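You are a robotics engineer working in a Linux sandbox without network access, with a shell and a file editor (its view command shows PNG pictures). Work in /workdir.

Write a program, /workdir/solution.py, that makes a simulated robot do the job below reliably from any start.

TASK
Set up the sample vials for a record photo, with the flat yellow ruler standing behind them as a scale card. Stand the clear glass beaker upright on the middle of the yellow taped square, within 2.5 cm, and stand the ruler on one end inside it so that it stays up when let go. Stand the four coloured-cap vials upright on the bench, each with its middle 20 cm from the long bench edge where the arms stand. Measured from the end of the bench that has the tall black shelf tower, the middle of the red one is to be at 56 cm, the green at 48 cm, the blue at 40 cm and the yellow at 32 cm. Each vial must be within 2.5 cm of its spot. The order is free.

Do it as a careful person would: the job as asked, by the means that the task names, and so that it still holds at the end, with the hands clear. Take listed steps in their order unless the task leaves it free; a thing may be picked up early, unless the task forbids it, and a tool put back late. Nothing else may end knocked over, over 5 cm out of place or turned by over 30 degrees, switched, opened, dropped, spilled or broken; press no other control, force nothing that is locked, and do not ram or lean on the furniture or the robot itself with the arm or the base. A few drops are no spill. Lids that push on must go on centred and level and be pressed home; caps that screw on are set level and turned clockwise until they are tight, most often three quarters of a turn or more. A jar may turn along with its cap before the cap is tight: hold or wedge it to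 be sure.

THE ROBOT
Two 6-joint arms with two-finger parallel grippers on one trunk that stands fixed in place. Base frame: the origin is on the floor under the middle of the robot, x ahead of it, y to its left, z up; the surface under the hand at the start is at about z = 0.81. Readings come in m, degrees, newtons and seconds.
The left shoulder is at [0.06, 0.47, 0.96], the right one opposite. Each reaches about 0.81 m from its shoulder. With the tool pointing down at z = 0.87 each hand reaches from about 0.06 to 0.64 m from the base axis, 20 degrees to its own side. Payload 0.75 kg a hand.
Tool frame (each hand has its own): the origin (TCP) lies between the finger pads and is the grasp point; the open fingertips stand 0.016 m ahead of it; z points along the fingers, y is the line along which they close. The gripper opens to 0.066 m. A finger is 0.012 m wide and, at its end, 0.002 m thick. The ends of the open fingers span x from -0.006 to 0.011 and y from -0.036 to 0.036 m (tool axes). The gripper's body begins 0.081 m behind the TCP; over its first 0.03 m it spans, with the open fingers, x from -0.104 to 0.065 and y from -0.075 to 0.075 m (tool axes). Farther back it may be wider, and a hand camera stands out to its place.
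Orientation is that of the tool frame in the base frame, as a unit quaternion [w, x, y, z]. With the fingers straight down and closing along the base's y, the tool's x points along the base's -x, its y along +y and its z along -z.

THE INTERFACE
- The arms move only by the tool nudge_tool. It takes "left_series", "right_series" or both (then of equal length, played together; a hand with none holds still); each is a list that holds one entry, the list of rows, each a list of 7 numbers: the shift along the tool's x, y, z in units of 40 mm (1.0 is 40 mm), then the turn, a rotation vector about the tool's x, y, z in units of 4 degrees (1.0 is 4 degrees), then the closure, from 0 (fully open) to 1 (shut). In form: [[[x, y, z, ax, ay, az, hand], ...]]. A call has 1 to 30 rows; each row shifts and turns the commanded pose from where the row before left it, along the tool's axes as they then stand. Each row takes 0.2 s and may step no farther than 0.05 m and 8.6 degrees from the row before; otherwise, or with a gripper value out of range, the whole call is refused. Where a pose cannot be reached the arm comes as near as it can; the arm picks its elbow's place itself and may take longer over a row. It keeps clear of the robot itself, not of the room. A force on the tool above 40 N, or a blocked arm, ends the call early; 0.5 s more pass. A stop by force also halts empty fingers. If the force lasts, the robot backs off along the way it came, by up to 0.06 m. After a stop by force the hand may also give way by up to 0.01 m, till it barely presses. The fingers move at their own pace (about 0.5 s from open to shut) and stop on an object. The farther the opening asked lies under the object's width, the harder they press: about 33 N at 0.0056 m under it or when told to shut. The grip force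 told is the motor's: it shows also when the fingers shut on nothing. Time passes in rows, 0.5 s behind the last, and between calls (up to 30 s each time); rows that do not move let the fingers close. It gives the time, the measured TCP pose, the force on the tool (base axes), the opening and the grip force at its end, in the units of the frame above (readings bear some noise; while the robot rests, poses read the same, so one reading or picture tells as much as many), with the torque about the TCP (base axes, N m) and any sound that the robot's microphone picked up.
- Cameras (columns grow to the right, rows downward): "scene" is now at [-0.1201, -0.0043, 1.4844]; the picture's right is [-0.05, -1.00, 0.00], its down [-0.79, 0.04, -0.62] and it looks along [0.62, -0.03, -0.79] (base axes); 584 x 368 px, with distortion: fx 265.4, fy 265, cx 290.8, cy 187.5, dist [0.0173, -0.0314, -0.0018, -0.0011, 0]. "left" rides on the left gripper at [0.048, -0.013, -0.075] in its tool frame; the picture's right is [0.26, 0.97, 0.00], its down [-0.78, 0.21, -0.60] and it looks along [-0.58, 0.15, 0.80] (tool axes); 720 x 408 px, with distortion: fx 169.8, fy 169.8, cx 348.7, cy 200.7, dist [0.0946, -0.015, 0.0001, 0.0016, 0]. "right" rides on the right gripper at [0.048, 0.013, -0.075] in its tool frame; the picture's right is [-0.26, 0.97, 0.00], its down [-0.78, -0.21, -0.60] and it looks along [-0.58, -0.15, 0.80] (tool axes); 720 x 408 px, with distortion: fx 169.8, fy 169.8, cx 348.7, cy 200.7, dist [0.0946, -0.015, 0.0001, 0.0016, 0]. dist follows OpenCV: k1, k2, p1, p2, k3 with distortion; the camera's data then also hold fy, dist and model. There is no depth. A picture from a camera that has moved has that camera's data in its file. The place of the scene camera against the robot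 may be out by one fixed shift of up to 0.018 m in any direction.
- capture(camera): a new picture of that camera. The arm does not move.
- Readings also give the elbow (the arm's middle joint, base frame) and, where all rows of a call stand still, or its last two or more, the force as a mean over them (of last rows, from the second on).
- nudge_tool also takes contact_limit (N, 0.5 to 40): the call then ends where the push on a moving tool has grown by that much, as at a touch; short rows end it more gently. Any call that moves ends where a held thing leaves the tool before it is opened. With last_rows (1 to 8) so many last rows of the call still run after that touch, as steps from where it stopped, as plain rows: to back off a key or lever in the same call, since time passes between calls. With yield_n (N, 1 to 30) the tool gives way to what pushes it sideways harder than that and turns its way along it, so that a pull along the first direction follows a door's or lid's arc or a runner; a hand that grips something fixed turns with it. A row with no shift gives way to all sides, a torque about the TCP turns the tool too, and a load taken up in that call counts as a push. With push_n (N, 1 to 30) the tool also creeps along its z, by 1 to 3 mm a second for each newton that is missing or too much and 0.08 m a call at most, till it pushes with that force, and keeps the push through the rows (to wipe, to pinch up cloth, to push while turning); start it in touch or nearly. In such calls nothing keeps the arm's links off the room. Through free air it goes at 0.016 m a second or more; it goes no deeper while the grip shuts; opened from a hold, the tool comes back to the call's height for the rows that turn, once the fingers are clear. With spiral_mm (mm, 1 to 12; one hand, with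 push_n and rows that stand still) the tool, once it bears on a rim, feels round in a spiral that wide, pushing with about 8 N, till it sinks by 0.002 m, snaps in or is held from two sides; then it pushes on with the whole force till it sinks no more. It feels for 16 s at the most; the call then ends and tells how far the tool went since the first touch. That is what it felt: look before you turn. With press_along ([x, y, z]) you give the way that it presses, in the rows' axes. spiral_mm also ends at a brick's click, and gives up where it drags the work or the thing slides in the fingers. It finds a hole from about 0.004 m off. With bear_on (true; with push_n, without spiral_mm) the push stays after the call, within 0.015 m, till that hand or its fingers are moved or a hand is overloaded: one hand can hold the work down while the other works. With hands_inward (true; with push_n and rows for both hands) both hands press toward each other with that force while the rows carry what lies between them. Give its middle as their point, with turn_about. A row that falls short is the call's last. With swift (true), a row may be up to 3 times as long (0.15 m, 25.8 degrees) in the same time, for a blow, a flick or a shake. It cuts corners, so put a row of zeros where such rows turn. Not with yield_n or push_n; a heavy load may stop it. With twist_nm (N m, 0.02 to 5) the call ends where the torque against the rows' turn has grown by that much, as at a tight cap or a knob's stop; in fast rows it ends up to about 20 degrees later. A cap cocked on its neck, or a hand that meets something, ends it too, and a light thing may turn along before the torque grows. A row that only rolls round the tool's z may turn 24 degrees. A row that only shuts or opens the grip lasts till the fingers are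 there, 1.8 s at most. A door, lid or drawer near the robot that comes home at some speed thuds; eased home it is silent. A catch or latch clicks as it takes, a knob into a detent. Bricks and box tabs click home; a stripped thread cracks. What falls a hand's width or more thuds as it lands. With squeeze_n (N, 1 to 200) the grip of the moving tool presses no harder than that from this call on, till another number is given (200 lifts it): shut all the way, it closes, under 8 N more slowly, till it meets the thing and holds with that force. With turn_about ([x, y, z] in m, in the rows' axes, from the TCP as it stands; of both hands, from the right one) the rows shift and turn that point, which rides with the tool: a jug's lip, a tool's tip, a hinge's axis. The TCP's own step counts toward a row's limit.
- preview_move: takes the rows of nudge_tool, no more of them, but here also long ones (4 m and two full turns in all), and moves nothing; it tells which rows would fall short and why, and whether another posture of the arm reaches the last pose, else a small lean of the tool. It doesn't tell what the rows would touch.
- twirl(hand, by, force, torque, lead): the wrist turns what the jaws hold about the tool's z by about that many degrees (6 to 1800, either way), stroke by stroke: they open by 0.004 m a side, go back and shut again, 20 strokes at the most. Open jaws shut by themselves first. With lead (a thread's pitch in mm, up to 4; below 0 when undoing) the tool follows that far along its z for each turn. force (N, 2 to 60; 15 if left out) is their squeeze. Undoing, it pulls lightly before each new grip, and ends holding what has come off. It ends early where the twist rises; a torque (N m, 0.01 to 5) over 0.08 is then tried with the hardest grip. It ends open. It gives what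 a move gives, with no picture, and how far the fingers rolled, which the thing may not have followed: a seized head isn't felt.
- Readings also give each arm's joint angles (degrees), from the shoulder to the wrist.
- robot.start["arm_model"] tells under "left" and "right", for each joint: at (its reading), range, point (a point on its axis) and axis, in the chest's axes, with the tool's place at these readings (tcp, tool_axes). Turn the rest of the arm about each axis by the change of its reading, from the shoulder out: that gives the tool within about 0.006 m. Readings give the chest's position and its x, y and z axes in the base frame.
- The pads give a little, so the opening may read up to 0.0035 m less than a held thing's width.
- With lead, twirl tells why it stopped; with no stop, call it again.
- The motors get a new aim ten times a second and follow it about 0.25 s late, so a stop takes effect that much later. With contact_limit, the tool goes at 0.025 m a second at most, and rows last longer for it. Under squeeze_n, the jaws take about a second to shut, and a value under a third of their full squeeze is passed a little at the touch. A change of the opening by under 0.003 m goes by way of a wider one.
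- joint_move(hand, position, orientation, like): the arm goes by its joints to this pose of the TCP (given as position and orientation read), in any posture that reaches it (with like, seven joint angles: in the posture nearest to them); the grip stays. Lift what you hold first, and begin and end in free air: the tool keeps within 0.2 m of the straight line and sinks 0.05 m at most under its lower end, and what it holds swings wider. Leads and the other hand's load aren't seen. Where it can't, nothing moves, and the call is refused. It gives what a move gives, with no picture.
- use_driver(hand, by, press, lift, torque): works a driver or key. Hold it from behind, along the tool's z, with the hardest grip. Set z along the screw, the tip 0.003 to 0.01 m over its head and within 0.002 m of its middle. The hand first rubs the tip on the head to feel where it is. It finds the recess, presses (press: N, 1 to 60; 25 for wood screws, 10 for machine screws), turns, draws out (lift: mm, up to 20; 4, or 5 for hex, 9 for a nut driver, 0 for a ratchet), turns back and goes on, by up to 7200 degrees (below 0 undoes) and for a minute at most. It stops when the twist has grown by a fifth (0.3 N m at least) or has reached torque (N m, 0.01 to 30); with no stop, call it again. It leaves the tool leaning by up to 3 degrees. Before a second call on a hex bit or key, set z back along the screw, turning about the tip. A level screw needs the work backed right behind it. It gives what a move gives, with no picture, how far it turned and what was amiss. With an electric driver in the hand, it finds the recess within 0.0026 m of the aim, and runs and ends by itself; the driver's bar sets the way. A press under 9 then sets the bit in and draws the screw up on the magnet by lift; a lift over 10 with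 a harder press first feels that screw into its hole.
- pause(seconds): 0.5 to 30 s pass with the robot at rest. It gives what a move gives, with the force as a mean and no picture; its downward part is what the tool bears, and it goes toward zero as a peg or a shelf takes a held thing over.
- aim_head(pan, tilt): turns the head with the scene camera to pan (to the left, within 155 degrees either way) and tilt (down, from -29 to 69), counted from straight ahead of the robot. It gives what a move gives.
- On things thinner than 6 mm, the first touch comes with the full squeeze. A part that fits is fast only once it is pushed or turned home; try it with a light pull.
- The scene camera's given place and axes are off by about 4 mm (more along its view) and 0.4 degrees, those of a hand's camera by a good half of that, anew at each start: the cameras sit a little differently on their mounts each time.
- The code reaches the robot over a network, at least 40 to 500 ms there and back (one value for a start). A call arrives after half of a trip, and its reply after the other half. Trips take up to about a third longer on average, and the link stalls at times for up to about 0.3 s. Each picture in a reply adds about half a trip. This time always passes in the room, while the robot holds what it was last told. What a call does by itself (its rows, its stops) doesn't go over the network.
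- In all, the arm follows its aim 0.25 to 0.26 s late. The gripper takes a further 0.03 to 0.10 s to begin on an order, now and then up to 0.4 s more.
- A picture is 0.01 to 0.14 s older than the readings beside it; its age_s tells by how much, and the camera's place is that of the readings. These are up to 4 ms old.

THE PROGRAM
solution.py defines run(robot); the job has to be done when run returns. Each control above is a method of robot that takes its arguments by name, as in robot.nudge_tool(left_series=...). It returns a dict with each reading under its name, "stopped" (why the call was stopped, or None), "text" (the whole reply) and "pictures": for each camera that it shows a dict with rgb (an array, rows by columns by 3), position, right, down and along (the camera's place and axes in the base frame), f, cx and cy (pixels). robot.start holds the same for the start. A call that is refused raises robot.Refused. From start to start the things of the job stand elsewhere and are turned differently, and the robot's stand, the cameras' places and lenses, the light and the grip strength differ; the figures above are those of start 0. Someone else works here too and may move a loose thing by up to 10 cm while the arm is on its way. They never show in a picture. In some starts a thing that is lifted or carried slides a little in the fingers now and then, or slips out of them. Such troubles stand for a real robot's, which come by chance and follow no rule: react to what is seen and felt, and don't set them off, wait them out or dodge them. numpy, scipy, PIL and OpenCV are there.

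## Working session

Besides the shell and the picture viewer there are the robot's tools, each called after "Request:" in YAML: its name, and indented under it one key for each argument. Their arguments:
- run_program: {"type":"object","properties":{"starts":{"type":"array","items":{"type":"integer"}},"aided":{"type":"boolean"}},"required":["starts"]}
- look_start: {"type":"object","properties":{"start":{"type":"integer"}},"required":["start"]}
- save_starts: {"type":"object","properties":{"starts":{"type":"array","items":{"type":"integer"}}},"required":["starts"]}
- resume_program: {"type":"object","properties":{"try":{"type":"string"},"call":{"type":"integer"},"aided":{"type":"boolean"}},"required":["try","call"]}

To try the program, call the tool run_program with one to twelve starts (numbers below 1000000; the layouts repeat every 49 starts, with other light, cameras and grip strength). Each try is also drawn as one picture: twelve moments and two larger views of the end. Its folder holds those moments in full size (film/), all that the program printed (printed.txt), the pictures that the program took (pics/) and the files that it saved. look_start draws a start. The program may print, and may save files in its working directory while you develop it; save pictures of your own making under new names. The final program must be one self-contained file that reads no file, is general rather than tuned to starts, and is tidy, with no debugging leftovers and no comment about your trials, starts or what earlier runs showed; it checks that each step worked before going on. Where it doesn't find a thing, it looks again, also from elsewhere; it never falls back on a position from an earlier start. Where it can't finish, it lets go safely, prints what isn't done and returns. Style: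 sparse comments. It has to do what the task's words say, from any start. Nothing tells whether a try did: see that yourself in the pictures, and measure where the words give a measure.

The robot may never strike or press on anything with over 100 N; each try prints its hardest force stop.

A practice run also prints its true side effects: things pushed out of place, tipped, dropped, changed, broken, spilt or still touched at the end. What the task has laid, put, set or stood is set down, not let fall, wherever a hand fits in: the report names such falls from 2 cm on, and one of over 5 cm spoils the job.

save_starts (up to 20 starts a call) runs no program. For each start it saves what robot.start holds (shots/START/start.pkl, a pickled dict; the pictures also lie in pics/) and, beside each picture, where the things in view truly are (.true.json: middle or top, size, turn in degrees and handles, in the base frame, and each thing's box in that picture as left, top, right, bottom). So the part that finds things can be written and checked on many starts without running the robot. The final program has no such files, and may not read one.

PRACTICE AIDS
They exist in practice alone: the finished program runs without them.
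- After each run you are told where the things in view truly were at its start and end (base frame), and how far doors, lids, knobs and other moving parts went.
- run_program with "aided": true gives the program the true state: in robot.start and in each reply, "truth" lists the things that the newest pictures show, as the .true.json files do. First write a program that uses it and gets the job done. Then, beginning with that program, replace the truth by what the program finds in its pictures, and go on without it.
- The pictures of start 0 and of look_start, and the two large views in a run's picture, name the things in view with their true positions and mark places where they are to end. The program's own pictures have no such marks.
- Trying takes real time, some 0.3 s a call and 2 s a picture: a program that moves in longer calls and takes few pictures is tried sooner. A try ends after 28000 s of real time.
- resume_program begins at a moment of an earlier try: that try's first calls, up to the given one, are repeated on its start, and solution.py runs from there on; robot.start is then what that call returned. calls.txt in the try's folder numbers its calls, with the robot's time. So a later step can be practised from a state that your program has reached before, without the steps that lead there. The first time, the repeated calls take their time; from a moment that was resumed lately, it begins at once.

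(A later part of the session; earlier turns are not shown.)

```bash
cd /workdir; cat src/b_world.py
```

```text
def rectangle(half_x, half_y, count_x, count_y):
    """Points on a rectangle's sides, with the directions along and out of them."""
    points, outward = [], []
    for side in (-1, 1):
        for s in (np.arange(count_x) + 0.5) / count_x * 2 - 1:
            points.append([0.9 * s * half_x, side * half_y, 0])
            outward.append([0, side, 0])
        for s in (np.arange(count_y) + 0.5) / count_y * 2 - 1:
            points.append([side * half_x, 0.9 * s * half_y, 0])
            outward.append([side, 0, 0])
    return np.array(points), np.array(outward, float)


def finger_points(opening, side, steps=4):
    depths = np.concatenate([np.linspace(a, b, steps, endpoint=False)
                             for a, b in zip(FINGER[:-1, 0], FINGER[1:, 0])] + [FINGER[-1:, 0]])
    x0, x1, y0, y1 = (np.interp(-depths, -FINGER[:, 0], FINGER[:, k]) for k in range(1, 5))
    return np.stack([np.c_[x, side * (opening / 2 + y), depths]
                     for x in (x0, (x0 + x1) / 2, x1) for y in (y0, y1)], 1)


def bench_view(picture, height, step, x_range=(0.10, 0.90), y_range=(-0.80, 0.80)):
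    xs, ys = np.arange(*x_range, step), np.arange(*y_range, step)
    return xs, ys, picture.project(on_bench(np.stack(np.meshgrid(xs, ys, indexing="ij"), -1), height))


def match_yellow(picture, pattern, reach, yaws):
    """Best place and yaw of a flat yellow pattern on the bench, and how well it fits (0 to 1)."""
    step = 0.003
    xs, ys, pixels = bench_view(picture, 0.001, step)
    yellow = np.clip(picture.sample(picture.vivid["yellow"], pixels) / 0.15 - 0.8, 0, 1)
    span = np.arange(-int(reach / step), int(reach / step) + 1) * step
    dx, dy = np.meshgrid(span, span, indexing="ij")
    best = (-np.inf, None)
    for yaw in yaws:
        inside, around = pattern(np.abs(dx * np.cos(yaw) + dy * np.sin(yaw)),
                                 np.abs(dy * np.cos(yaw) - dx * np.sin(yaw)))
        kernel = (inside / inside.sum() - around / around.sum()).astype(np.float32)
        score = cv2.filter2D(yellow, -1, kernel, borderType=cv2.BORDER_CONSTANT)
        i, j = np.unravel_index(score.argmax(), score.shape)
        best = max(best, (score[i, j], (xs[i], ys[j], yaw)), key=lambda b: b[0])
    return np.array(best[1]), best[0]


def square_pattern(a, b):
    ring = np.abs(np.maximum(a, b) - TAPE_AT)
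    return ring < 0.005, (ring > 0.010) & (ring < 0.020)


def ruler_pattern(a, b):
    out = np.maximum(a - RULER_L / 2, b - RULER_W / 2)
    return out < 0, (out > 0.003) & (out < 0.018)


def vial_score(pictures, colour, cap, axis):
    """Evidence for a coloured cap with a pale body leading from it against the axis."""
    total = 0.0
    for picture in pictures:
        pixel = picture.project(cap)
        if not picture.shows(pixel):
            continue
        scale = picture.pixel_size(cap)
        blobs = picture.blobs(colour)
        size = blobs[:, 2] / (2 * CAP_R * scale + 0.8)
        off = np.linalg.norm(blobs[:, :2] - pixel, axis=1) / (1.5 + 0.003 * scale)
        match = np.exp(-0.5 * off ** 2 - 0.5 * (np.log(size) / 0.35) ** 2).max(initial=0.0)
        body = cap - np.outer([0.016, 0.023, 0.030], axis)
        side = 0.014 * unit(np.cross(axis, cap - picture.position))
        middle, *beside = (picture.sample(picture.light, picture.project(body + k * side)).mean()
                           for k in (0, -1, 1))
        pale = np.clip(middle - np.mean(beside), -0.3, 0.7) + np.clip(middle - max(beside), -0.3, 0.3)
        total += match * (0.6 + pale) - 0.2 * (1 - match)
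    return total


def beaker_score(picture, centres, height=0.0):
    """Evidence for the outline of an upright beaker at each of the centres."""
    foot = on_bench(centres, height)[:, None]
    ring = heading(np.arange(32) * np.pi / 16)
    around = np.cross(UP, ring)
    rim = picture.edginess(foot + (BEAKER_R + 0.0005) * ring + (BEAKER_H - 0.0015) * UP, around)
    base = picture.edginess(foot + (BEAKER_R - 0.0025) * ring + 0.002 * UP, around)
    toward = (picture.position - foot) * [1, 1, 0]
    cosine = BEAKER_R / np.maximum(np.linalg.norm(toward, axis=-1, keepdims=True), 1.01 * BEAKER_R)
    heights = np.linspace(0.010, BEAKER_H - 0.010, 8)[:, None] * UP
    walls = [picture.edginess(foot + heights + (BEAKER_R - 0.0005) * (
        cosine * unit(toward) + side * np.sqrt(1 - cosine ** 2) * np.cross(UP, unit(toward))), UP).mean(1)
        for side in (-1, 1)]
    return 0.45 * rim.mean(1) + 0.15 * base.mean(1) + 0.1 * sum(walls) + 0.2 * np.minimum(*walls)


def grid_around(centre, reach, step):
    span = np.arange(-round(reach / step), round(reach / step) + 1) * step
    return np.array(list(itertools.product(span, span))) + centre[:2]


def beaker_near(pictures, centre, reach, height=0.0):
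    for span, step in ((reach, 0.0015), (0.001, 0.0005)):
        grid = grid_around(centre, span, step)
        score = sum(beaker_score(picture, grid, height) for picture in pictures)
        centre = grid[score.argmax()]
    return score.max(), centre


def standing_ruler(beaker, yaw, lean, height=0.0):
    """The ruler's pose when it leans toward yaw with its foot over the beaker's floor."""
    axes = turn(UP * yaw) @ turn([0, lean - np.pi / 2, 0])
    foot = on_bench(beaker, 0.003 + height) - min(0.047 * np.tan(lean), 0.024) * heading(yaw)
    return foot + RULER_L / 2 * axes[:, 0], axes


class World:
    """What is known of the bench, the things on it and the robot's own errors.

    Blocks: "scene" (turn, shift), per hand its joint offsets and a posture-dependent "sway"
    (turn, shift), "square" and "bench" (x, y, yaw), "ruler" (place, yaw, pitch, roll),
    "beaker" (x, y) and per vial the place of its cap.
    """

    SWAY = np.r_[np.radians([0.4] * 3), [0.0015] * 3]

    def __init__(self, start):
        self.belief = Belief()
        self.belief.reset("scene", np.zeros(6), np.r_[np.radians([0.4] * 3), [0.008] * 3])
        self.arms, self.mounts, self.posture = {}, {}, {}
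        self.placed, self.lying, self.ruler_hand = set(), {}, None
        for hand in HANDS:
            arm = self.arms[hand] = Arm(start["arm_model"][hand], np.array(start["chest position"]))
            picture = Picture(hand, start["pictures"][hand])
            self.mounts[hand] = (arm.tool.T @ (picture.position - start[hand + "_position"]),
                                 arm.tool.T @ picture.axes)
            self.posture[hand] = arm.zero
            shift = arm.jacobian(arm.zero)[:3] / 0.010
            self.belief.reset(hand, np.zeros(6), np.linalg.inv(
                shift.T @ shift + np.eye(6) / np.radians(4.0) ** 2))
            self.belief.reset(hand + " sway", np.zeros(6), self.SWAY)

    def hand_pose(self, hand, q, state=None):
        state = state or self.belief
        p, R = self.arms[hand].pose(q + state[hand])
        sway = state[hand + " sway"]
        return p + sway[3:], turn(sway[:3]) @ R

    def joints_for(self, hand, p, R, near):
        offsets, sway = self.belief[hand], self.belief[hand + " sway"]
        return self.arms[hand].solve(p - sway[3:], turn(-sway[:3]) @ R, near + offsets) - offsets

    def camera_pose(self, picture, state=None):
        state = state or self.belief
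        if picture.camera == "scene":
            error = state["scene"]
            return picture.read_position + error[3:], picture.read_axes @ turn(error[:3])
        p, R = self.hand_pose(picture.camera, picture.joints, state)
        place, axes = self.mounts[picture.camera]
        return p + R @ place, R @ axes

    def note_posture(self, hand, q, keep=1.0):
        moved = np.linalg.norm(q - self.posture[hand])
        self.belief.fade(hand + " sway", keep * np.exp(-moved / 0.8), self.SWAY)
        self.posture[hand] = q

    def ruler_pose(self, state=None):
        state = state or self.belief
        pose = state["ruler"][:3], ruler_axes(state["ruler"])
        if self.ruler_hand:
            return compose(self.hand_pose(self.ruler_hand, self.posture[self.ruler_hand], state), pose)
        return pose

    def frame(self, name):
        """A thing's pose: the ruler's middle with x along it, else the foot with z along the axis."""
        if name == "ruler":
            return self.ruler_pose()
        if self.lying.get(name) is None:
            return on_bench(self.belief[name]), np.eye(3)
        axis = heading(self.lying[name])
        return (on_bench(self.belief[name], VIAL_R) - (CAP_AT - 0.003) * axis,
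                np.column_stack([-UP, np.cross(UP, axis), axis]))

    def admit(self, camera, data, opening=OPEN):
        picture = Picture(camera, data)
        if camera != "scene":
            place, axes = self.mounts[camera]
            R = picture.read_axes @ axes.T
            picture.joints = self.arms[camera].solve(picture.read_position - R @ place, R, self.posture[camera])
            picture.opening = opening
            self.note_posture(camera, picture.joints, 0.98)
        self.repose(picture)
        if camera != "scene":
            p, R = self.hand_pose(camera, picture.joints)
            for side in (-1, 1):
                sections = finger_points(opening, side) @ R.T + p
                picture.hide(sections[:5].reshape(-1, 3))
                picture.hide(sections[4:].reshape(-1, 3))
        return picture

    def repose(self, picture):
        picture.position, picture.axes = self.camera_pose(picture)

    def outline(self, name, state, eye):
        """Points on the edges of a flat thing, with the directions along and out of them."""
        values = state[name]
        if name == "square":
            points, outward = rectangle(TAPE_AT, TAPE_AT, 6, 6)
            R, origin = turn(UP * values[2]), on_bench(values)
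        elif name == "ruler":
            points, outward = rectangle(RULER_L / 2, RULER_W / 2, 14, 4)
            origin, R = self.ruler_pose(state)
            sight = R.T @ (eye - origin) - points
            points[:, 2] = -RULER_T / 2 * np.sign(sight[:, 2]) * np.clip(
                20 * (unit(sight) * outward).sum(1), -1, 1)
        else:
            points = np.array([[x, 0, 0] for x in np.arange(1, 13) * 0.03]
                              + [[0, y, 0] for y in np.arange(1, 25) * 0.04])
            outward = np.repeat([[0, -1.0, 0], [-1.0, 0, 0]], [12, 24], axis=0)
            R, origin = turn(UP * values[2]), on_bench(values)
        return points @ R.T + origin, np.cross(UP, outward) @ R.T, outward @ R.T

    def linearise(self, picture, names, mean):
        """Pixels of the named things' points, and their slopes against the blocks involved."""
        camera = picture.camera
        mounts = {camera, self.ruler_hand or camera}
        blocks = sorted(mounts) + [hand + " sway" for hand in HANDS if hand in mounts] + names
        state = {name: mean[self.belief.index[name]] for name in blocks}
        pose = self.camera_pose(picture, state)

        def points_of(name):
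            if name in HUES:
                return state[name][None]
            if name == "beaker":
                return on_bench(state[name], 0.75 * BEAKER_H)[None]
            return self.outline(name, state, pose[0])[0]

        points = {name: points_of(name) for name in names}
        stack = lambda parts: np.vstack(list(parts.values()))
        pixels = picture.project(stack(points), pose)
        slopes = []
        for block in blocks:
            for k in range(len(state[block])):
                state[block][k] += 1e-6
                changed = {name: points_of(name) for name in names
                           if name == block or (name == "ruler" and self.ruler_hand)}
                eye = pose if block in names else self.camera_pose(picture, state)
                moved = picture.project(stack({**points, **changed}), eye)
                slopes.append((moved - pixels) / 1e-6)
                state[block][k] -= 1e-6
        owner = np.repeat(names, [len(points[name]) for name in names])
        index = np.concatenate([self.belief.index[block] for block in blocks])
        picture.position, picture.axes = pose
        return pixels, np.clip(np.stack(slopes, -1), -1e5, 1e5), owner, index, state

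    def in_view(self, picture, name, state, pixels):
        shown = picture.shows(pixels)
        if name == "bench":
            points, _, outward = self.outline(name, state, picture.position)
            shown &= ((picture.position - points) * outward).sum(1) < 0.04
        return shown

    def rough_fit(self, picture, names):
        """A first guess of the belief's mean that lays the things on patches of their colour."""
        belief = self.belief
        pixels, J, owner, index, state = self.linearise(picture, names, belief.mean)
        values, vectors = np.linalg.eigh(belief.cov[np.ix_(index, index)])
        keep = values > 1e-12
        slopes = J @ (vectors[:, keep] * np.sqrt(values[keep]))
        usable = pixels[:, 0] > -5e3
        if "bench" in names:
            usable[owner == "bench"] = self.in_view(picture, "bench", state, pixels[owner == "bench"])
            outward = picture.normals(*self.outline("bench", state, picture.position))[usable[owner == "bench"]]
        random = np.random.default_rng(0)
        best = np.zeros((1, keep.sum()))
        for spread, count in ((1.2, 4000), (0.3, 1500), (0.1, 800), (0.04, 500)):
            draws = best[random.integers(len(best), size=count)]
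            draws = np.vstack([best, draws + spread * random.standard_normal(draws.shape)])
            moved = pixels + np.einsum("pak,dk->dpa", slopes, draws, optimize=True)
            width = 1.5 + 5 * spread
            score = -0.03 * (draws ** 2).sum(1)
            for name in names:
                part = moved[:, (owner == name) & usable]
                if not part.size:
                    continue
                if name == "bench":
                    inner, outer = (picture.sample(picture.light, part + k * outward) for k in (-width, width))
                    near = np.clip(outer - inner, 0, 0.7)
                else:
                    gaps = picture.sample(picture.gaps(name), part, 1e3)
                    near = 1 / (1 + (gaps / width) ** 2)
                score += np.where(picture.shows(part), near, 0.25).sum(1) * (1.0 if name in HUES else 0.1)
            best = draws[np.argsort(-score)[:12]]
        return belief.mean + belief.cov[:, index] @ (vectors[:, keep] / np.sqrt(values[keep])) @ best[0]

    def find_edges(self, picture, name, pixels, state, gate):
        """Normals of a thing's outline, how far out the picture has it, and where it does."""
        points, along, outward = self.outline(name, state, picture.position)
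        normal = picture.normals(points, along, outward)
        steps = np.arange(-gate - 2, gate + 3.0)
        line = pixels[:, None] + steps[:, None] * normal[:, None]
        image = -picture.grey if name == "bench" else picture.warmth
        aside = lambda k: picture.sample(image, line + (k * normal)[:, None])
        if name == "square":
            half = ((picture.project(points + TAPE_W / 2 * outward) - pixels) * normal).sum(1, keepdims=True)
            half = np.clip(half, 0.5, 12)
            response = (aside(-0.6 * half) + aside(0.6 * half) - aside(-half - 1.5) - aside(half + 1.5)) / 2
        else:
            response = aside(-0.75) - aside(0.75)
        peak = (response / (1 + 0.5 * (steps / gate) ** 2))[:, 2:-2].argmax(1) + 2
        rows = np.arange(len(peak))[:, None]
        window = peak[:, None] + np.arange(-2, 3)
        top = response[rows[:, 0], peak]
        weight = np.maximum(response[rows, window] - 0.5 * top[:, None], 0) + 1e-9
        offset = (weight * steps[window]).sum(1) / weight.sum(1)
        found = picture.shows(pixels + offset[:, None] * normal)
        if name == "bench":
            return normal, offset, found & (top > 25)
        inside = pixels + (offset[:, None] - 1.5 * (name == "ruler")) * normal
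        return normal, offset, found & (top > 12) & (picture.sample(picture.yellowish, inside) > 0.5)

    def track(self, picture, names=None):
        """Fits the belief to a picture. Gives, for each thing in view, the share that was seen."""
        belief = self.belief
        names = [name for name in ("square", "ruler", "bench", *HUES)
                 if name in self.placed and (names is None or name in names)]
        mean = self.rough_fit(picture, names)
        for gate in (6, 4, 3, 3):
            pixels, J, owner, index, state = self.linearise(picture, names, mean)
            rows, misses, seen = [np.zeros((0, len(index)))], [np.zeros(0)], {}
            for name in names:
                mine = owner == name
                shown = self.in_view(picture, name, state, pixels[mine])
                if not shown.any():
                    continue
                if name in HUES:
                    scale = picture.pixel_size(state[name])
                    blobs = picture.blobs(name)
                    blobs = blobs[np.abs(np.log(blobs[:, 2] / (2 * CAP_R * scale + 0.8))) < 0.55]
                    gaps = np.linalg.norm(blobs[:, :2] - pixels[mine], axis=1)
                    seen[name] = float(gaps.min(initial=np.inf) < gate + 0.003 * scale)
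                    if not seen[name]:
                        continue
                    slope, miss = J[mine][0], blobs[gaps.argmin(), :2] - pixels[mine][0]
                    sigma, outlier = 0.4 + 0.0005 * scale, np.linalg.norm(miss)
                else:
                    normal, offset, found = self.find_edges(picture, name, pixels[mine], state, gate)
                    found &= shown
                    seen[name] = (found & (np.abs(offset) < 1.5)).sum() / max(shown.sum(), 6)
                    if gate == 3 and seen[name] < 0.2:
                        continue
                    slope, miss = np.einsum("pa,pak->pk", normal, J[mine])[found], offset[found]
                    sigma, outlier = 0.8, miss
                weight = np.ones(len(miss)) / sigma / np.sqrt(1 + (outlier / (0.5 * gate * sigma)) ** 2)
                rows.append(slope * weight[:, None])
                misses.append(miss * weight)
            rows = np.vstack(rows)
            innovation = np.concatenate(misses) + rows @ (mean - belief.mean)[index]
            mean = belief.mean + belief.gain(index, rows) @ innovation
        belief.absorb(index, rows, innovation)
        self.repose(picture)
        return seen

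    def track_beaker(self, picture):
        score, centre = beaker_near([picture], self.belief["beaker"], 0.015)
        if score < 0.2:
            return False
        target = on_bench(centre, 0.75 * BEAKER_H)
        pixel, sigma = picture.project(target), 0.7 + 0.0012 * picture.pixel_size(target)
        pixels, J, _, index, _ = self.linearise(picture, ["beaker"], self.belief.mean)
        if min(pixel[0], pixels[0, 0]) > -5e3:
            self.belief.absorb(index, J[0] / sigma, (pixel - pixels[0]) / sigma)
        self.repose(picture)
        return True

    def put(self, name, mean, spread):
        self.belief.reset(name, mean, spread)
        self.placed.add(name)

    def stand(self, name, xy):
        self.lying[name] = None
        if name == "beaker":
            self.put(name, xy[:2], [0.004, 0.004])
        else:
            self.put(name, on_bench(xy, CAP_AT), [0.005, 0.005, 0.001])

    def loosen(self, name):
        """Allows for a thing having been nudged since it was last seen."""
        index = self.belief.index[name][:2]
        self.belief.cov[index, index] += 0.002 ** 2

    def put_ruler(self, pose, spread, hand=None):
        """Notes the ruler's pose: in the base frame, or in the frame of the hand that holds it."""
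        self.ruler_hand = hand
        self.put("ruler", np.r_[pose[0], Rotation.from_matrix(pose[1]).as_euler("ZYX")], spread)

    def find_square(self, picture):
        place, fit = match_yellow(picture, square_pattern, 0.10, np.radians(np.arange(-42, 45, 6)))
        if fit > 0.3:
            self.put("square", place, [0.02, 0.02, 0.06])

    def find_lying_ruler(self, picture):
        place, fit = match_yellow(picture, ruler_pattern, 0.18, np.radians(np.arange(0, 180, 3)))
        if fit > 0.6:
            self.put_ruler((on_bench(place, RULER_T / 2), turn(UP * place[2])),
                           [0.008, 0.008, 0.0002, 0.03, 0.001, 0.001])
        else:
            self.placed.discard("ruler")

    def find_standing_ruler(self, pictures):
        if "beaker" not in self.placed:
            return False
        line = np.outer(np.linspace(-0.05, 0.145, 14), [1, 0, 0])
        poses = [standing_ruler(self.belief["beaker"], yaw, lean)
                 for yaw in np.radians(np.arange(0, 360, 4)) for lean in np.radians(np.arange(20, 39, 3))]
        points = np.array([carried(pose, line) for pose in poses])
        score = 0.0
        for picture in pictures:
            pixels = picture.project(points)
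            yellow = picture.sample(picture.yellowish, pixels)
            score += np.where(picture.shows(pixels), yellow, 0.5).mean(1) / len(pictures)
        if score.max() > 0.62:
            self.put_ruler(poses[score.argmax()], [0.008, 0.008, 0.004, 0.1, 0.05, 0.1])
        return score.max() > 0.62

    def ruler_stands(self):
        middle, axes = self.ruler_pose()
        foot = middle - RULER_L / 2 * axes[:, 0]
        return ("beaker" in self.placed and axes[2, 0] > 0.7 and foot[2] < BENCH_Z + 0.025
                and np.linalg.norm(foot[:2] - self.belief["beaker"]) < BEAKER_R + 0.008)

    def find_border(self, picture, out, spans):
        """Strength and distance from the square of the first straight rise to the wide, pale floor."""
        distances = np.arange(0.09, 0.9, 0.002)
        points = on_bench(self.belief["square"]) + distances[:, None, None] * out + np.outer(spans, np.cross(UP, out))
        pixels = [picture.project(points + k * out) for k in (-0.004, 0.004, 0.05)]
        inner, outer, beyond = (picture.sample(picture.light, where) for where in pixels)
        beyond = np.where(picture.shows(pixels[2]), beyond, outer)
        rise = np.clip(np.minimum(outer, beyond) - inner, 0, 1) * picture.shows(pixels[0]) * picture.shows(pixels[1])
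        if "ruler" in self.placed:
            middle, axes = self.ruler_pose()
            rise *= (np.abs((points - middle) @ axes)[..., :2] > [RULER_L / 2 + 0.015, RULER_W / 2 + 0.015]).any(-1)
        score = np.convolve(np.sort(rise, axis=1)[:, 3:-3].mean(1), np.ones(3) / 3, "same")
        first = np.argmax(score > 0.25)
        peak = first + score[first:first + 6].argmax()
        return score[peak], distances[peak]

    def find_bench(self, scene, overhead):
        """Finds the corner of the near edge and the tower's end, which is on the robot's right."""
        square, along = self.belief["square"], np.linspace(-0.15, 0.15, 16)
        end_fit, to_end, yaw = max((*self.find_border(scene, heading(yaw - np.pi / 2), along - 0.1), yaw)
                                   for yaw in square[2] + np.radians(np.arange(-4, 4.1, 0.5)))
        edges = [self.find_border(picture, -heading(yaw), along + middle)
                 for picture in overhead for middle in (-0.3, -0.15, 0.0, 0.15, 0.3)]
        self.edges = edges
        edges = [distance for fit, distance in edges if fit > 0.25]
        agreeing = max(([d for d in edges if abs(d - one) < 0.015] for one in edges), key=len, default=[])
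        if end_fit > 0.25 and len(agreeing) > max(1, len(edges) / 2):
            corner = on_bench(square) + to_end * heading(yaw - np.pi / 2) - np.mean(agreeing) * heading(yaw)
            self.put("bench", [*corner[:2], yaw], [0.012, 0.008, 0.015])

    def within_reach(self, point):
        return 0.15 < point[0] < 0.85 and min(
            np.linalg.norm((point - arm.shoulder)[:2]) for arm in self.arms.values()) < 0.80

    def best_vial(self, pictures, colour, may_lie=True):
        """The likeliest vial of a colour: its score, its cap's place and, if it lies, its yaw."""
        best = (-np.inf, None, None)
        for picture in pictures:
            for blob in picture.blobs(colour):
                cap = picture.at_height(blob[:2], CAP_AT)
                if not (self.within_reach(cap) and picture.shows(blob[:2])):
                    continue
                options = [(vial_score(pictures, colour, cap, UP), cap, None)]
                cap = picture.at_height(blob[:2], VIAL_R)
                if may_lie and 0.5 < blob[2] / (2 * CAP_R * picture.pixel_size(cap) + 0.8) < 1.8:
                    options += [(vial_score(pictures, colour, cap, heading(yaw)) - 0.2, cap, yaw)
                                for yaw in np.radians(np.arange(0, 360, 15))]
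                best = max([best] + options, key=lambda b: b[0])
        return best

    def find_vial(self, pictures, colour, may_lie=True):
        score, cap, yaw = self.best_vial(pictures, colour, may_lie)
        if score < 0.55:
            self.placed.discard(colour)
            return
        if colour not in self.placed or np.linalg.norm(cap - self.belief[colour]) > 0.007:
            self.put(colour, cap, [0.008, 0.008, 0.001])
        self.lying[colour] = yaw

    def find_beaker(self, pictures):
        xs, ys = np.arange(0.24, 0.85, 0.005), np.arange(-0.65, 0.65, 0.005)
        grid = np.stack(np.meshgrid(xs, ys, indexing="ij"), -1)
        coarse = sum(beaker_score(picture, grid.reshape(-1, 2)) for picture in pictures)
        coarse = coarse.reshape(grid.shape[:2]).astype(np.float32)
        peaks = np.argwhere(coarse == cv2.dilate(coarse, np.ones((9, 9), np.uint8)))
        peaks = sorted((tuple(k) for k in peaks if self.within_reach(on_bench(grid[tuple(k)]))),
                       key=lambda k: -coarse[k])
        score, centre = max((beaker_near(pictures, grid[peak], 0.006) for peak in peaks[:8]), key=lambda f: f[0])
        self.stand("beaker", centre)
```

```bash
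cd /workdir; cat src/c_plan.py
```

```text
def box_points(low, high, step):
    spans = [np.linspace(a, b, int(np.ceil((b - a) / step)) + 1) for a, b in zip(low, high)]
    points = np.array(list(itertools.product(*spans)))
    return points[(np.isclose(points, low) | np.isclose(points, high)).any(1)]


def cylinder_points(radius, height, step=0.005):
    ring = radius * heading(np.linspace(0, 2 * np.pi, int(6.3 * radius / step) + 1, endpoint=False))
    return np.vstack([ring + level * UP for level in np.linspace(0, height, int(height / step) + 1)])


BODY = box_points([-0.104, -0.075, -0.150], [0.065, 0.075, -0.081], 0.010)
SHAPES = {"beaker": cylinder_points(BEAKER_R + 0.002, BEAKER_H),
          "ruler": box_points([-RULER_L / 2, -RULER_W / 2, 0], [RULER_L / 2, RULER_W / 2, 0], 0.006),
          **{colour: cylinder_points(VIAL_R, VIAL_H) for colour in HUES}}
JAWS = {"beaker": 0.028, "ruler": 0.056, **{colour: 0.040 for colour in HUES}}
HELD_WIDTHS = {"beaker": (0.0, 0.010), "ruler": (0.029, 0.037), **{colour: (0.009, 0.018) for colour in HUES}}
LEAST_GAP, LONGEST_REACH, LEAST_BEND = 0.007, 0.563, np.radians(14)
LIFT, HOVER = 0.025, 0.055

Plan = collections.namedtuple("Plan", "cost hand name grip pick place")


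def gripper_points(opening):
    return np.vstack([finger_points(opening, side, 6).reshape(-1, 3) for side in (-1, 1)] + [BODY])


def park_pose(hand):
    side = 1 if hand == "left" else -1
    return np.array([0.30, 0.41 * side, BENCH_Z + 0.26]), tool_axes(np.radians(-45 * side), np.radians(42))


def view_pose(name, grasp):
    """Where the hand's camera has the whole thing in sight above the fingers."""
    ahead = grasp[1][:, 2] * [1, 1, 0]
    return shifted(grasp, 0.085 * UP - (0.12 if name == "beaker" else 0.05) * ahead)


def vial_grips():
    for tilt in np.radians([0, 10, 20, 28, 35, 40, 45]):
        axes = tool_axes(0.0, tilt)
        yield ((tilt - 0.35) / 0.5) ** 2, (0.032 * UP - 0.006 * axes[:, 2], axes)


def fallen_vial_grips():
    """Grips by the fingers' corner on the bench's side; the vial's x points down while it lies."""
    for tilt, flipped in ((52, False), (56, False), (44, True), (40, True)):
        axes = tool_axes(0.0, np.radians(tilt)) @ turn(UP * np.pi * flipped)
        corner = np.array([FINGER[0, 2 if flipped else 1], 0, TIP])
        yield 0.0, (np.array([VIAL_R - 0.001, 0, 0.021]) - axes @ corner, axes)


def beaker_grips():
    """Pinches of the wall at the rim, shallower as the tool leans so the fingers clear the rim."""
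    for (tilt, depth), side in itertools.product(
            ((15, 0.024), (25, 0.024), (35, 0.022), (43, 0.020), (50, 0.017), (56, 0.015)), (1, -1)):
        axes = tool_axes(0.0, np.radians(tilt))
        corner = np.array([0.42 * depth * np.tan(np.radians(tilt + 11)), side * (BEAKER_R - 0.002), BEAKER_H - depth])
        yield ((tilt - 15) / 22) ** 2 + 0.2 * (side < 0), (corner - axes @ [FINGER[0, 2], 0, TIP], axes)


def ruler_grips():
    """Grips across the ruler with the fingertips on the bench; the ruler's +x end will be on top."""
    for tilt, along in itertools.product(np.radians([0, 8, 16, 24]), (0.0, -0.02, 0.02)):
        axes = tool_axes(0.0, tilt)
        tip = np.array([along, 0, FINGER[0, 2] * np.sin(tilt) - RULER_T / 2])
        yield (tilt / 0.25) ** 2 + (along / 0.02) ** 2, (tip - TIP * axes[:, 2], axes)


def insertion(beaker, yaw, lean):
    """The ruler's poses: short of the beaker, over it, inside it, on its floor, leaning."""
    steep = min(lean, np.radians(12))
    over = standing_ruler(beaker, yaw, steep, BEAKER_H + 0.025)
    over = shifted(over, 0.007 * heading(yaw))
    inside = standing_ruler(beaker, yaw, min(lean, np.radians(17)), 0.02)
    return [shifted(over, -0.07 * heading(yaw)), over, inside,
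            shifted(inside, -0.02 * UP), standing_ruler(beaker, yaw, lean)]


class Planner:
    """Chooses hands, grips and paths that stay within easy reach and clear of the things."""

    def __init__(self, world):
        self.world = world

    def obstacles(self, without=None):
        names = [name for name in SHAPES if name in self.world.placed and name != without]
        return cKDTree(np.vstack([carried(self.world.frame(name), SHAPES[name]) for name in names] + [-UP]))

    @staticmethod
    def crowding(tree, poses, shape):
        gap = min(tree.query(carried(pose, shape), distance_upper_bound=0.03)[0].min() for pose in poses)
        return np.inf if gap < LEAST_GAP else (max(0.025 - gap, 0) / 0.008) ** 2

    def strain(self, hand, poses):
        arm = self.world.arms[hand]
        reach = max(np.linalg.norm(arm.wrist(*pose)) for pose in poses)
        if reach > LONGEST_REACH:
            return np.inf
        bend = min(arm.bend(*pose) for pose in poses)
        if bend < LEAST_BEND:
            return np.inf
        return (max(reach - 0.50, 0) / 0.03) ** 2 + (max(0.5 - bend, 0) / 0.25) ** 2

    def joints_along(self, hand, q, waypoints):
        """The joints at the end of a path, or None if the arm cannot follow it smoothly."""
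        arm = self.world.arms[hand]
        for pose in trace(waypoints, 0.03):
            q = self.world.joints_for(hand, *pose, q)
            if (q[4] < LEAST_BEND - 0.05 or np.linalg.norm(arm.wrist(*pose)) > LONGEST_REACH + 0.008
                    or (q < arm.range[:, 0] + 0.08).any() or (q > arm.range[:, 1] - 0.08).any()):
                return None
        return q

    def route(self, hand, q, start, goal, shape, tree):
        """The lowest and straightest clear path: its waypoints and the joints at its end."""
        across = unit(np.cross(UP, goal[0] - start[0]))
        floor = min(start[0][2], goal[0][2])
        best = (np.inf, None, None)
        swing = turn(UP * wrap(facing(goal) - facing(start)))
        midway = (blend(start, goal, 0.5)[1], swing @ start[1], swing.T @ goal[1])
        for lift, aside, order in itertools.product((0, 0.035, 0.085, 0.14), (0, -0.05, 0.05, -0.1, 0.1), range(3)):
            cost = 50 * lift + 8 * abs(aside) + 0.3 * order
            if cost >= best[0] or (order and np.allclose(midway[1], goal[1], atol=0.15)):
                continue
            a, b = (shifted(pose, max(floor + lift - pose[0][2], 0) * UP) for pose in (start, goal))
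            waypoints = [start, a, ((a[0] + b[0]) / 2 + aside * across, midway[order]), b, goal]
            cost += self.crowding(tree, trace(waypoints, 0.012), shape)
            end = self.joints_along(hand, q, waypoints) if cost < best[0] else None
            if end is not None:
                best = (cost, waypoints, end)
        return best[1:]

    def stances(self, hand, name, grip, frames, shape, tree):
        """The frames at which the hand can have the thing in this grip, with their costs, best first."""
        arm, found = self.world.arms[hand], []
        for frame in frames:
            grasp = compose(frame, grip)
            cost = self.strain(hand, [grasp, shifted(grasp, HOVER * UP)])
            if cost < np.inf and carried(grasp, BODY)[:, 2].min() > BENCH_Z + 0.010:
                cost += (wrap(facing(grasp) - arm.azimuth(grasp[0])) / 1.3) ** 2
                found.append((cost + self.crowding(tree, [grasp, shifted(grasp, HOVER * UP)], shape), frame))
        return sorted((f for f in found if f[0] < np.inf), key=lambda f: f[0])

    def upright_frames(self, hand, xy):
        azimuth = self.world.arms[hand].azimuth(xy)
        return [(on_bench(xy), turn(UP * (azimuth + yaw))) for yaw in np.radians(np.arange(-168, 181, 12))]

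    def carries(self, name, goal, start=None):
        """Ways to take a vial or the beaker and stand it on the goal, cheapest first."""
        tree, plans = self.obstacles(name), []
        if tree.query(on_bench(goal) + SHAPES[name])[0].min() < LEAST_GAP:
            return []
        fallen = start is None and self.world.lying.get(name) is not None
        grips = beaker_grips if name == "beaker" else fallen_vial_grips if fallen else vial_grips
        start = self.world.belief[name] if start is None else start
        shape = gripper_points(JAWS[name])
        for hand, (cost, grip) in itertools.product(HANDS, grips()):
            frames = [self.world.frame(name)] if fallen else self.upright_frames(hand, start)
            picks = self.stances(hand, name, grip, frames, shape, tree)
            places = self.stances(hand, name, grip, self.upright_frames(hand, goal), shape, tree) if picks else []
            for (a, pick), (b, place) in itertools.product(picks[:4], places[:4]):
                ends = compose(pick, grip), compose(place, grip)
                between = 0.2 * self.strain(hand, [blend(*ends, share) for share in (0.25, 0.5, 0.75)])
                if between < np.inf or fallen:
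                    plans.append(Plan(cost + a + b + min(between, 3), hand, name, grip, pick, place))
        return sorted(plans, key=lambda plan: plan.cost)

    def ruler_plans(self):
        """Ways to take the ruler; each place is the yaw and the lean at which it is let go."""
        world, tree, plans = self.world, self.obstacles("ruler"), []
        middle, axes = world.frame("ruler")
        beaker, back = world.belief["beaker"], world.belief["bench"][2]
        shape = gripper_points(JAWS["ruler"])
        for hand, (cost, grip) in itertools.product(HANDS, ruler_grips()):
            frames = [(middle, axes @ turn(UP * yaw)) for yaw in (0, np.pi)]
            picks, places = self.stances(hand, "ruler", grip, frames, shape, tree), []
            for yaw, lean in itertools.product(np.radians(np.arange(-64, 65, 8)), np.radians([26, 21, 16, 11])):
                poses = [compose(frame, grip) for frame in insertion(beaker, back + yaw, lean)]
                strain = self.strain(hand, poses) if picks else np.inf
                if strain < np.inf:
                    places.append((strain + self.crowding(tree, poses[-2:], shape) + (yaw / 0.6) ** 2
                                   + ((0.46 - lean) / 0.13) ** 2, (back + yaw, lean)))
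            places = sorted((p for p in places if p[0] < np.inf), key=lambda p: p[0])
            plans += [Plan(cost + a + b, hand, "ruler", grip, pick, place)
                      for (a, pick), (b, place) in itertools.product(picks, places[:3])]
        return sorted(plans, key=lambda plan: plan.cost)

    def loaded_shape(self, name, grip):
        return np.vstack([gripper_points(0.02), (SHAPES[name] - grip[0]) @ grip[1]])

    def workable(self, plan):
        """Whether the arm can follow the plan from its parking place to the release."""
        hand, name, world = plan.hand, plan.name, self.world
        grasp = compose(plan.pick, plan.grip)
        view = view_pose(name, grasp)
        _, q = self.route(hand, world.posture[hand], park_pose(hand), view,
                          gripper_points(JAWS[name]), self.obstacles())
        if name == "ruler":
            lifted = shifted(grasp, HOVER * UP)
            ending = [compose(frame, plan.grip) for frame in insertion(world.belief["beaker"], *plan.place)]
        else:
            lifted, release = shifted(grasp, LIFT * UP), compose(plan.place, plan.grip)
            ending = [shifted(release, LIFT * UP), release, shifted(release, HOVER * UP)]
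        if q is not None:
            q = self.joints_along(hand, q, [view, grasp, lifted])
        if q is not None:
            _, q = self.route(hand, q, lifted, ending[0], self.loaded_shape(name, plan.grip), self.obstacles(name))
        return q is not None and self.joints_along(hand, q, ending) is not None

    def first_workable(self, plans):
        return next((plan for plan in plans[:30] if self.workable(plan)), None)

    def free_spots(self, name):
        """Places between the arms, in front of the row, where the thing can be put for a while."""
        tree, bench = self.obstacles(name), self.world.belief["bench"]
        spots = [np.array([bench[0] + depth, y]) for depth in (0.08, 0.14, 0.20, 0.25) for y in np.arange(-2, 3) * 0.06]
        return [spot for spot in spots if tree.query(on_bench(spot) + SHAPES[name])[0].min() > 0.03]

    def carry(self, name, goal):
        """The best plan to the goal, or to a spot from which the other hand can finish."""
        direct = self.first_workable(self.carries(name, goal))
        if direct and direct.cost < 9:
            return direct
        relays = []
        for spot in self.free_spots(name):
            second = self.carries(name, goal, spot)
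            if second and np.linalg.norm(spot - self.world.belief[name][:2]) > 0.03:
                relays += [plan._replace(cost=plan.cost + second[0].cost + 4) for plan in self.carries(name, spot)[:2]]
        relay = self.first_workable(sorted(relays, key=lambda plan: plan.cost))
        return min(filter(None, (direct, relay)), key=lambda plan: plan.cost, default=None)
```

```bash
cd /workdir; cat src/d_hand.py src/e_job.py; cat dev/build.py dev/wrap.py dev/ed.py dev/rd.py dev/mo.py
```

```text
class Hand:
    """Moves one arm along true poses, making up for the sag and friction of its joints."""

    LAG = np.radians([[-0.15, 0.0, -0.3, -0.3, -0.2, -0.3], [0.15, 0.0, 0.9, 0.3, 0.7, 0.3]])
    SHOULDER_LAG_PER_M = np.radians(6.0)

    def __init__(self, robot, world, name):
        self.robot, self.world, self.name, self.arm = robot, world, name, world.arms[name]
        self.closure, self.learnt = 0.0, np.zeros((2, 6))
        self.read(robot.start)
        self.command = self.reading

    def read(self, reply):
        w, *xyz = reply[self.name + "_orientation"]
        self.reading = np.array(reply[self.name + "_position"]), Rotation.from_quat([*xyz, w]).as_matrix()
        self.joints = reply[self.name + "_joint angles"]
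        self.q = self.arm.solve(*self.reading, np.radians(self.joints)[Arm.JOINTS])
        self.opening = reply[self.name + "_gripper_width"]
        self.world.note_posture(self.name, self.q)

    @property
    def pose(self):
        return self.world.hand_pose(self.name, self.q)

    def aim(self, q, way):
        """The pose to command so that joints moving in the given ways (0: at rest) come to q."""
        rising, falling = self.LAG + self.learnt
        falling[1] += self.SHOULDER_LAG_PER_M * np.linalg.norm(self.arm.wrist(*self.arm.pose(q))[:2])
        return self.arm.pose(q - (rising + falling) / 2 + way * (falling - rising) / 2)

    def send(self, aims, closures=None):
        rows = []
        for aim, closure in zip(aims, closures or itertools.repeat(self.closure)):
            for pose in trace([self.command, aim], 0.036):
                shift, axes = relative(self.command, pose)
                rows.append([*(shift / 0.04).tolist(), *(np.degrees(turn_of(axes)) / 4).tolist(), float(closure)])
                self.command, self.closure = pose, closure
        for first in range(0, len(rows), 30):
            reply = self.robot.nudge_tool(**{self.name + "_series": [rows[first:first + 30]]})
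            self.read(reply)
            if reply["stopped"]:
                self.command = self.reading
                raise Trouble(f"the {self.name} arm was stopped: {reply['stopped']}")

    def follow(self, waypoints, step=0.022, learn=0.3):
        """Goes through the waypoints, then rests with the joints' friction unloaded."""
        q, anchor, way, aims = self.q, self.q, np.zeros(6), []
        for pose in trace([self.pose] + waypoints, step):
            q = self.world.joints_for(self.name, *pose, q)
            moved = np.abs(q - anchor) > 0.0012
            way, anchor = np.where(moved, np.sign(q - anchor), way), np.where(moved, q, anchor)
            aims += [self.aim(q, way)] if aims else [self.aim(self.q, way), self.aim(q, way)]
        self.send(aims + aims[-1:] * 3 + [self.aim(q, 0)])
        if np.abs(self.q - q).max() > 0.2:
            raise Trouble(f"the {self.name} arm did not follow its path")
        miss = np.clip(self.q - q, -0.02, 0.02)
        self.learnt = np.clip(self.learnt + learn * np.array([way > 0, way < 0]) * miss, -0.03, 0.03)

    def settle(self, pose, tolerance=0.002):
        for _ in range(4):
            shift, axes = relative(self.pose, pose)
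            if np.linalg.norm(shift) < tolerance and np.linalg.norm(turn_of(axes)) < 0.025:
                return
            self.follow([pose], 0.008, 0.7)

    def touch_down(self, pose, margin=0.015):
        """Lowers the tool past the pose until something bears it."""
        for depth in np.arange(0.006, margin + 0.006, 0.004):
            target = shifted(pose, -depth * UP)
            self.follow([target], 0.005, 0.0)
            if self.pose[0][2] > target[0][2] + 0.0035:
                return
        raise Trouble(f"the {self.name} hand felt nothing beneath it")

    def set_jaws(self, opening, rows=1):
        """Opens or shuts the fingers while the arm rests where it is."""
        closures = np.linspace(self.closure, 1 - opening / OPEN, rows + 1)[1:].tolist()
        self.send([self.aim(self.q, 0)] * (rows + 2), closures + closures[-1:] * 2)

    def jump(self, pose):
        """Goes by the joints, which also brings the commanded pose back in step."""
        q = self.world.joints_for(self.name, *pose, self.arm.zero)
        self.command = self.aim(q, 0)
        *xyz, w = Rotation.from_matrix(self.command[1]).as_quat().tolist()
        like = np.insert(np.degrees(q), 2, 0.0).tolist()
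        self.read(self.robot.joint_move(hand=self.name, position=self.command[0].tolist(),
                                        orientation=[w, *xyz], like=like))


class Job:
    def __init__(self, robot):
        self.robot, self.world = robot, World(robot.start)
        self.planner = Planner(self.world)
        self.hands = {name: Hand(robot, self.world, name) for name in HANDS}

    def look(self, camera):
        data = self.robot.capture(camera=camera)["pictures"][camera]
        return self.world.admit(camera, data, OPEN if camera == "scene" else self.hands[camera].opening)

    def survey(self):
        """Finds everything anew, with both hands parked."""
        world = self.world
        scene = self.look("scene")
        if "square" not in world.placed:
            world.find_square(scene)
        if "ruler" not in world.placed:
            world.find_lying_ruler(scene)
        for colour in set(HUES) - world.placed:
            world.find_vial([scene], colour)
        world.track(scene)
        views = [scene]
        for hand in reversed(HANDS):
            views.append(self.look(hand))
            world.track(views[-1])
        if "bench" not in world.placed:
            world.find_bench(scene, views[1:])
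            for view in views:
                world.track(view)
        for view in views:
            world.repose(view)
        for colour in HUES:
            world.find_vial(views, colour)
        world.find_beaker(views)
        if not world.find_standing_ruler(views):
            world.find_lying_ruler(scene)
        for view in views:
            world.track(view, ["ruler"])

    def goal(self, name):
        if name == "beaker":
            return self.world.belief["square"][:2]
        bench = self.world.belief["bench"]
        return bench[:2] + (turn(UP * bench[2]) @ [ROW_FROM_EDGE, ROW_FROM_END[name], 0])[:2]

    def is_done(self, name, tolerance=0.013):
        world = self.world
        if name not in world.placed:
            return False
        if name == "ruler":
            return world.ruler_stands()
        return world.lying.get(name) is None and np.linalg.norm(world.belief[name][:2] - self.goal(name)) < tolerance

    def travel(self, hand, goal, shape, without=None, step=0.022):
        waypoints, _ = self.planner.route(hand.name, hand.q, hand.pose, goal, shape, self.planner.obstacles(without))
        if waypoints is None:
            raise Trouble(f"the {hand.name} hand has no clear way")
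        hand.follow(waypoints[1:], step)

    def park(self, hand):
        goal = park_pose(hand.name)
        if np.linalg.norm(hand.pose[0] - goal[0]) < 0.03:
            return
        self.travel(hand, goal, gripper_points(hand.opening), step=0.03)
        hand.jump(goal)

    def confirm(self, hand, name):
        """Looks through the hand's camera; the thing has to be where it is believed to be."""
        picture = self.look(hand.name)
        self.world.loosen(name)
        seen = self.world.track(picture)
        if not (self.world.track_beaker(picture) if name == "beaker" else seen.get(name, 0) > 0.5):
            raise Trouble(f"the {name} is not where it was")

    def take(self, hand, plan):
        """Closes in on the thing by sight and grips it."""
        name, world = plan.name, self.world
        first = world.frame(name)

        def grasp():
            return compose(compose(world.frame(name), relative(first, plan.pick)), plan.grip)

        hand.set_jaws(OPEN)
        self.travel(hand, view_pose(name, grasp()), gripper_points(OPEN), step=0.03)
        self.confirm(hand, name)
        hand.set_jaws(JAWS[name])
        hand.follow([shifted(grasp(), HOVER * UP)], 0.015)
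        self.confirm(hand, name)
        hand.settle(shifted(grasp(), 0.045 * UP), 0.004)
        if name == "ruler":
            hand.follow([shifted(grasp(), 0.012 * UP)], 0.008)
            self.confirm(hand, name)
            hand.settle(shifted(grasp(), 0.010 * UP))
            hand.touch_down(grasp())
        else:
            hand.follow([grasp()], 0.008)
            self.confirm(hand, name)
            hand.settle(grasp())
        grip = relative(compose(world.frame(name), relative(first, plan.pick)), hand.pose)
        hand.set_jaws(0.0, 6)
        self.check_hold(hand, name)
        return grip

    def check_hold(self, hand, name):
        low, high = HELD_WIDTHS[name]
        if not low <= hand.opening <= high:
            raise Trouble(f"the {hand.name} hand has no proper hold of the {name}")

    def move(self, plan):
        """Takes a vial or the beaker and stands it on the plan's place."""
        hand, name = self.hands[plan.hand], plan.name
        self.take(hand, plan)
        hand.follow([shifted(hand.pose, LIFT * UP)], 0.008)
        self.check_hold(hand, name)
        picture = self.look(hand.name)
        if name == "beaker":
            score, centre = beaker_near([picture], self.world.belief[name], 0.018, LIFT)
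        release = compose(plan.place, plan.grip)
        self.travel(hand, shifted(release, LIFT * UP), self.planner.loaded_shape(name, plan.grip), name, 0.015)
        self.check_hold(hand, name)
        self.world.placed.discard(name)
        self.world.track(self.look(hand.name))
        hand.settle(shifted(release, 0.015 * UP), 0.003)
        hand.touch_down(release)
        hand.set_jaws(JAWS[name], 5)
        self.world.stand(name, plan.place[0])
        hand.follow([shifted(hand.pose, HOVER * UP)], 0.008)

    def stand_ruler(self, plan):
        hand, world = self.hands[plan.hand], self.world
        grip = self.take(hand, plan)
        world.put_ruler(relative(grip, (np.zeros(3), np.eye(3))), [0.006, 0.001, 0.001, 0.01, 0.05, 0.03], hand.name)
        hand.follow([shifted(hand.pose, HOVER * UP)], 0.008)
        self.check_hold(hand, "ruler")
        held = lambda: relative(world.ruler_pose(), hand.pose)
        stages = lambda: [compose(frame, held()) for frame in insertion(world.belief["beaker"], *plan.place)]
        self.travel(hand, stages()[0], self.planner.loaded_shape("ruler", grip), "ruler", 0.018)
        for stage in (0, 1):
            for camera in (hand.name, "scene"):
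                if world.track(self.look(camera)).get("ruler", 0) < 0.3:
                    raise Trouble("the ruler is not in the hand as it was")
            hand.follow(stages()[1:2], 0.012)
        hand.settle(stages()[1], 0.003)
        hand.follow(stages()[2:3], 0.008)
        hand.touch_down(stages()[3])
        hand.follow([shifted(stages()[4], (hand.pose[0][2] - stages()[3][0][2]) * UP)], 0.006, 0.0)
        world.put_ruler(world.ruler_pose(), [0.01] * 3 + [0.1] * 3)
        hand.set_jaws(JAWS["ruler"], 4)
        hand.follow([shifted(hand.pose, -0.06 * hand.pose[1][:, 2])], 0.01)

    def next_plan(self):
        for name in ("beaker", "ruler", "blue", "yellow", "green", "red"):
            if name not in self.world.placed or self.is_done(name):
                continue
            if name != "ruler":
                plan = self.planner.carry(name, self.goal(name))
            else:
                plan = self.is_done("beaker") and self.planner.first_workable(self.planner.ruler_plans())
            if plan:
                return plan
        return None

    def run(self):
        self.robot.aim_head(pan=-3, tilt=50)
        for hand in self.hands.values():
            hand.jump(park_pose(hand.name))
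        for _ in range(10):
            self.survey()
            plan = self.next_plan()
            if plan is None:
                break
            hand = self.hands[plan.hand]
            try:
                (self.stand_ruler if plan.name == "ruler" else self.move)(plan)
            except Trouble as trouble:
                print(trouble)
                return
            self.park(hand)
            hand.set_jaws(OPEN)


def run(robot):
    Job(robot).run()
import sys,glob
src=''.join(open(f).read() for f in sorted(glob.glob('/workdir/src/*.py')))
if 'final' not in sys.argv:
    p=open('/workdir/dev/p1.py').read(); d=p[p.index('def desc'):p.index('if __name__')]
    src+=open('/workdir/dev/wrap.py').read().replace('OVERLAY\n',open('/workdir/dev/ov.py').read()).replace('DESC\n',d)
    for x in sys.argv[1:]: src+=open(x).read()
open('/workdir/solution.py','w').write(src); compile(src,'s','exec')


# ---- development logging ----
import pickle, traceback, time as _time
np.set_printoptions(precision=1, suppress=True, linewidth=220)
_LOG=[]; _T=open('trace.txt','w'); _S={'n':0,'truth':None}
def _p(*a): _T.write(' '.join(map(str,a))+'\n'); _T.flush()
class _R:
    def __init__(s,r): s._r=r; s.start=r.start; s.Refused=r.Refused; _LOG.append(('start',{},r.start))
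    def __getattr__(s,n):
        f=getattr(s._r,n)
        def g(**k):
            o=f(**k); _LOG.append((n,k,o)); _S['n']+=1
            if 'left_position' in o: _S['last']=o
            if o.get('stopped'): _p('   STOP',o['text'][:400])
            if n=='capture': _S['rgb']=o['pictures'][k['camera']]['rgb']; _S['truth']=o.get('truth')
            return o
        return g
def _wrap(cls,name,after):
    f=getattr(cls,name)
    def g(s,*a,**k):
        r=f(s,*a,**k); after(s,r,*a,**k); return r
    setattr(cls,name,g)
def _follow(s,r,way,*a,**k):
    p,R=s.pose; o=_S['last']
    _p(f"  #{_S['n']} {s.name[0]} to",(way[-1][0]*1e3).round(),'err',(p-way[-1][0])*1e3,'rot %.1f'%np.degrees(np.linalg.norm(turn_of(R@way[-1][1].T))),'F',np.array(o[s.name+'_contact_force']).round(),'w %.1f'%(s.opening*1e3),a)
    _LOG.append(('follow',dict(hand=s.name,q=s.q,goal=s.world.joints_for(s.name,*way[-1],s.q),learnt=s.learnt.copy(),args=a),{}))
_wrap(Hand,'follow',_follow)
_wrap(Hand,'set_jaws',lambda s,r,o,*a:_p(f"  #{_S['n']} {s.name[0]} jaws {o} -> {s.opening*1e3:.1f}",_S['last'][s.name+'_finger_force'],(s.pose[0]*1e3)))
OVERLAY
def _look(s,r,c): r.rgb=_S['rgb']; r.n=_S['n']; _LOG.append(('look',dict(world=pickle.dumps({k:(v.__dict__ if k=='belief' else v) for k,v in s.world.__dict__.items() if k not in('arms',)}),opening=getattr(r,'opening',0)),{}))
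_wrap(Job,'look',_look)
def _save(w,p):
    if hasattr(p,'rgb'): cv2.imwrite(f'ov{p.n:03d}_{p.camera}.jpg',overlay(w,p,p.rgb,2)[...,::-1])
def _track(s,r,p,*a): _p(f'  #{p.n} see {p.camera}',' '.join(f'{k[:2]}{v:.1f}' for k,v in r.items())); _save(s,p)
_wrap(World,'track',_track)
_wrap(World,'track_beaker',lambda s,r,p,*a:(_p('     beaker',r,s.belief['beaker']*1e3,'score %.2f'%beaker_score(p,s.belief['beaker'][None])[0]),_save(s,p)))
def _survey(s,r,*a):
    w=s.world; _p('SURVEY t=%.0f'%_S['last']['time_s'],' '.join(f"{n[:3]}{(w.belief[n][:3 if n=='ruler' else 2]*1e3).round()}{'L' if w.lying.get(n) is not None else ''}" for n in sorted(w.placed)),'ruler',np.degrees(w.belief['ruler'][3:]) if 'ruler' in w.placed else None,'benchyaw %.1f'%np.degrees(w.belief['bench'][2]) if 'bench' in w.placed else '')
_wrap(Job,'survey',_survey)
DESC
_wrap(Job,'next_plan',lambda s,r,*a:_p('PLAN',desc(s.world,r or None)))
_run=run
def run(robot):
    try: _run(_R(robot))
    except Exception: _p(traceback.format_exc()); print('CRASH',traceback.format_exc()[-300:])
    finally: pickle.dump(_LOG,open('log.pkl','wb'))
def sub(f,*pairs):
    p='/workdir/src/'+f; s=open(p).read()
    for a,b in zip(pairs[::2],pairs[1::2]):
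        assert s.count(a)==1,(f,s.count(a),a)
        s=s.replace(a,b)
    open(p,'w').write(s)
def cut(f,a,b,new):
    p='/workdir/src/'+f; s=open(p).read(); i=s.index(a); j=s.index(b,i) if b else len(s)
    open(p,'w').write(s[:i]+new+s[j:])
import sys,pickle
exec(open('../src/a_base.py').read()+open('../src/b_world.py').read()+open('../src/c_plan.py').read()); exec(open('ov.py').read())
from lib import mosaic
np.set_printoptions(precision=1,suppress=True,linewidth=200)
def load(run):
    import glob
    L=pickle.load(open(glob.glob(f'/workdir/runs/{run}*/log.pkl')[0],'rb')); C=[None]; X={}
    for e in L[1:]:
        if e[0] in('follow','look'): X[len(C)-1]=e[1]
        else: C.append(e)
    return L[0][2],C,X
def restore(st,C,X,n):
    w=World(st); d=pickle.loads(X[n]['world']); w.belief.__dict__.update(d.pop('belief')); w.__dict__.update(d)
    c=C[n][1]['camera']; p=w.admit(c,C[n][2]['pictures'][c],X[n]['opening']); p.rgb=C[n][2]['pictures'][c]['rgb']; return w,p
import sys,glob,cv2
exec(open('rd.py').read())
run=glob.glob(f'/workdir/runs/{sys.argv[1]}*')[0]; cols=int(sys.argv[2]); scale=float(sys.argv[3])
ims=[]; crop=None; C=None
for n in sys.argv[4:]:
    if ',' in n: crop=[int(v)*2 for v in n.split(',')]; continue
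    raw=n.endswith('r'); n=n.rstrip('r')
    f=glob.glob(f'{run}/ov{int(n):03d}_*.jpg')
    if f and not raw: im=cv2.imread(f[0])[...,::-1].copy()
    else:
        if C is None: st,C,X=load(sys.argv[1])
        im=cv2.resize(list(C[int(n)][2]['pictures'].values())[0]['rgb'],None,fx=2,fy=2,interpolation=cv2.INTER_CUBIC)
    if crop: im=im[crop[1]:crop[3],crop[0]:crop[2]].copy()
    cv2.putText(im,n,(10,40),0,1.3,(0,255,0),2); ims.append(im)
mosaic(ims,cols,'a.png',scale)
```

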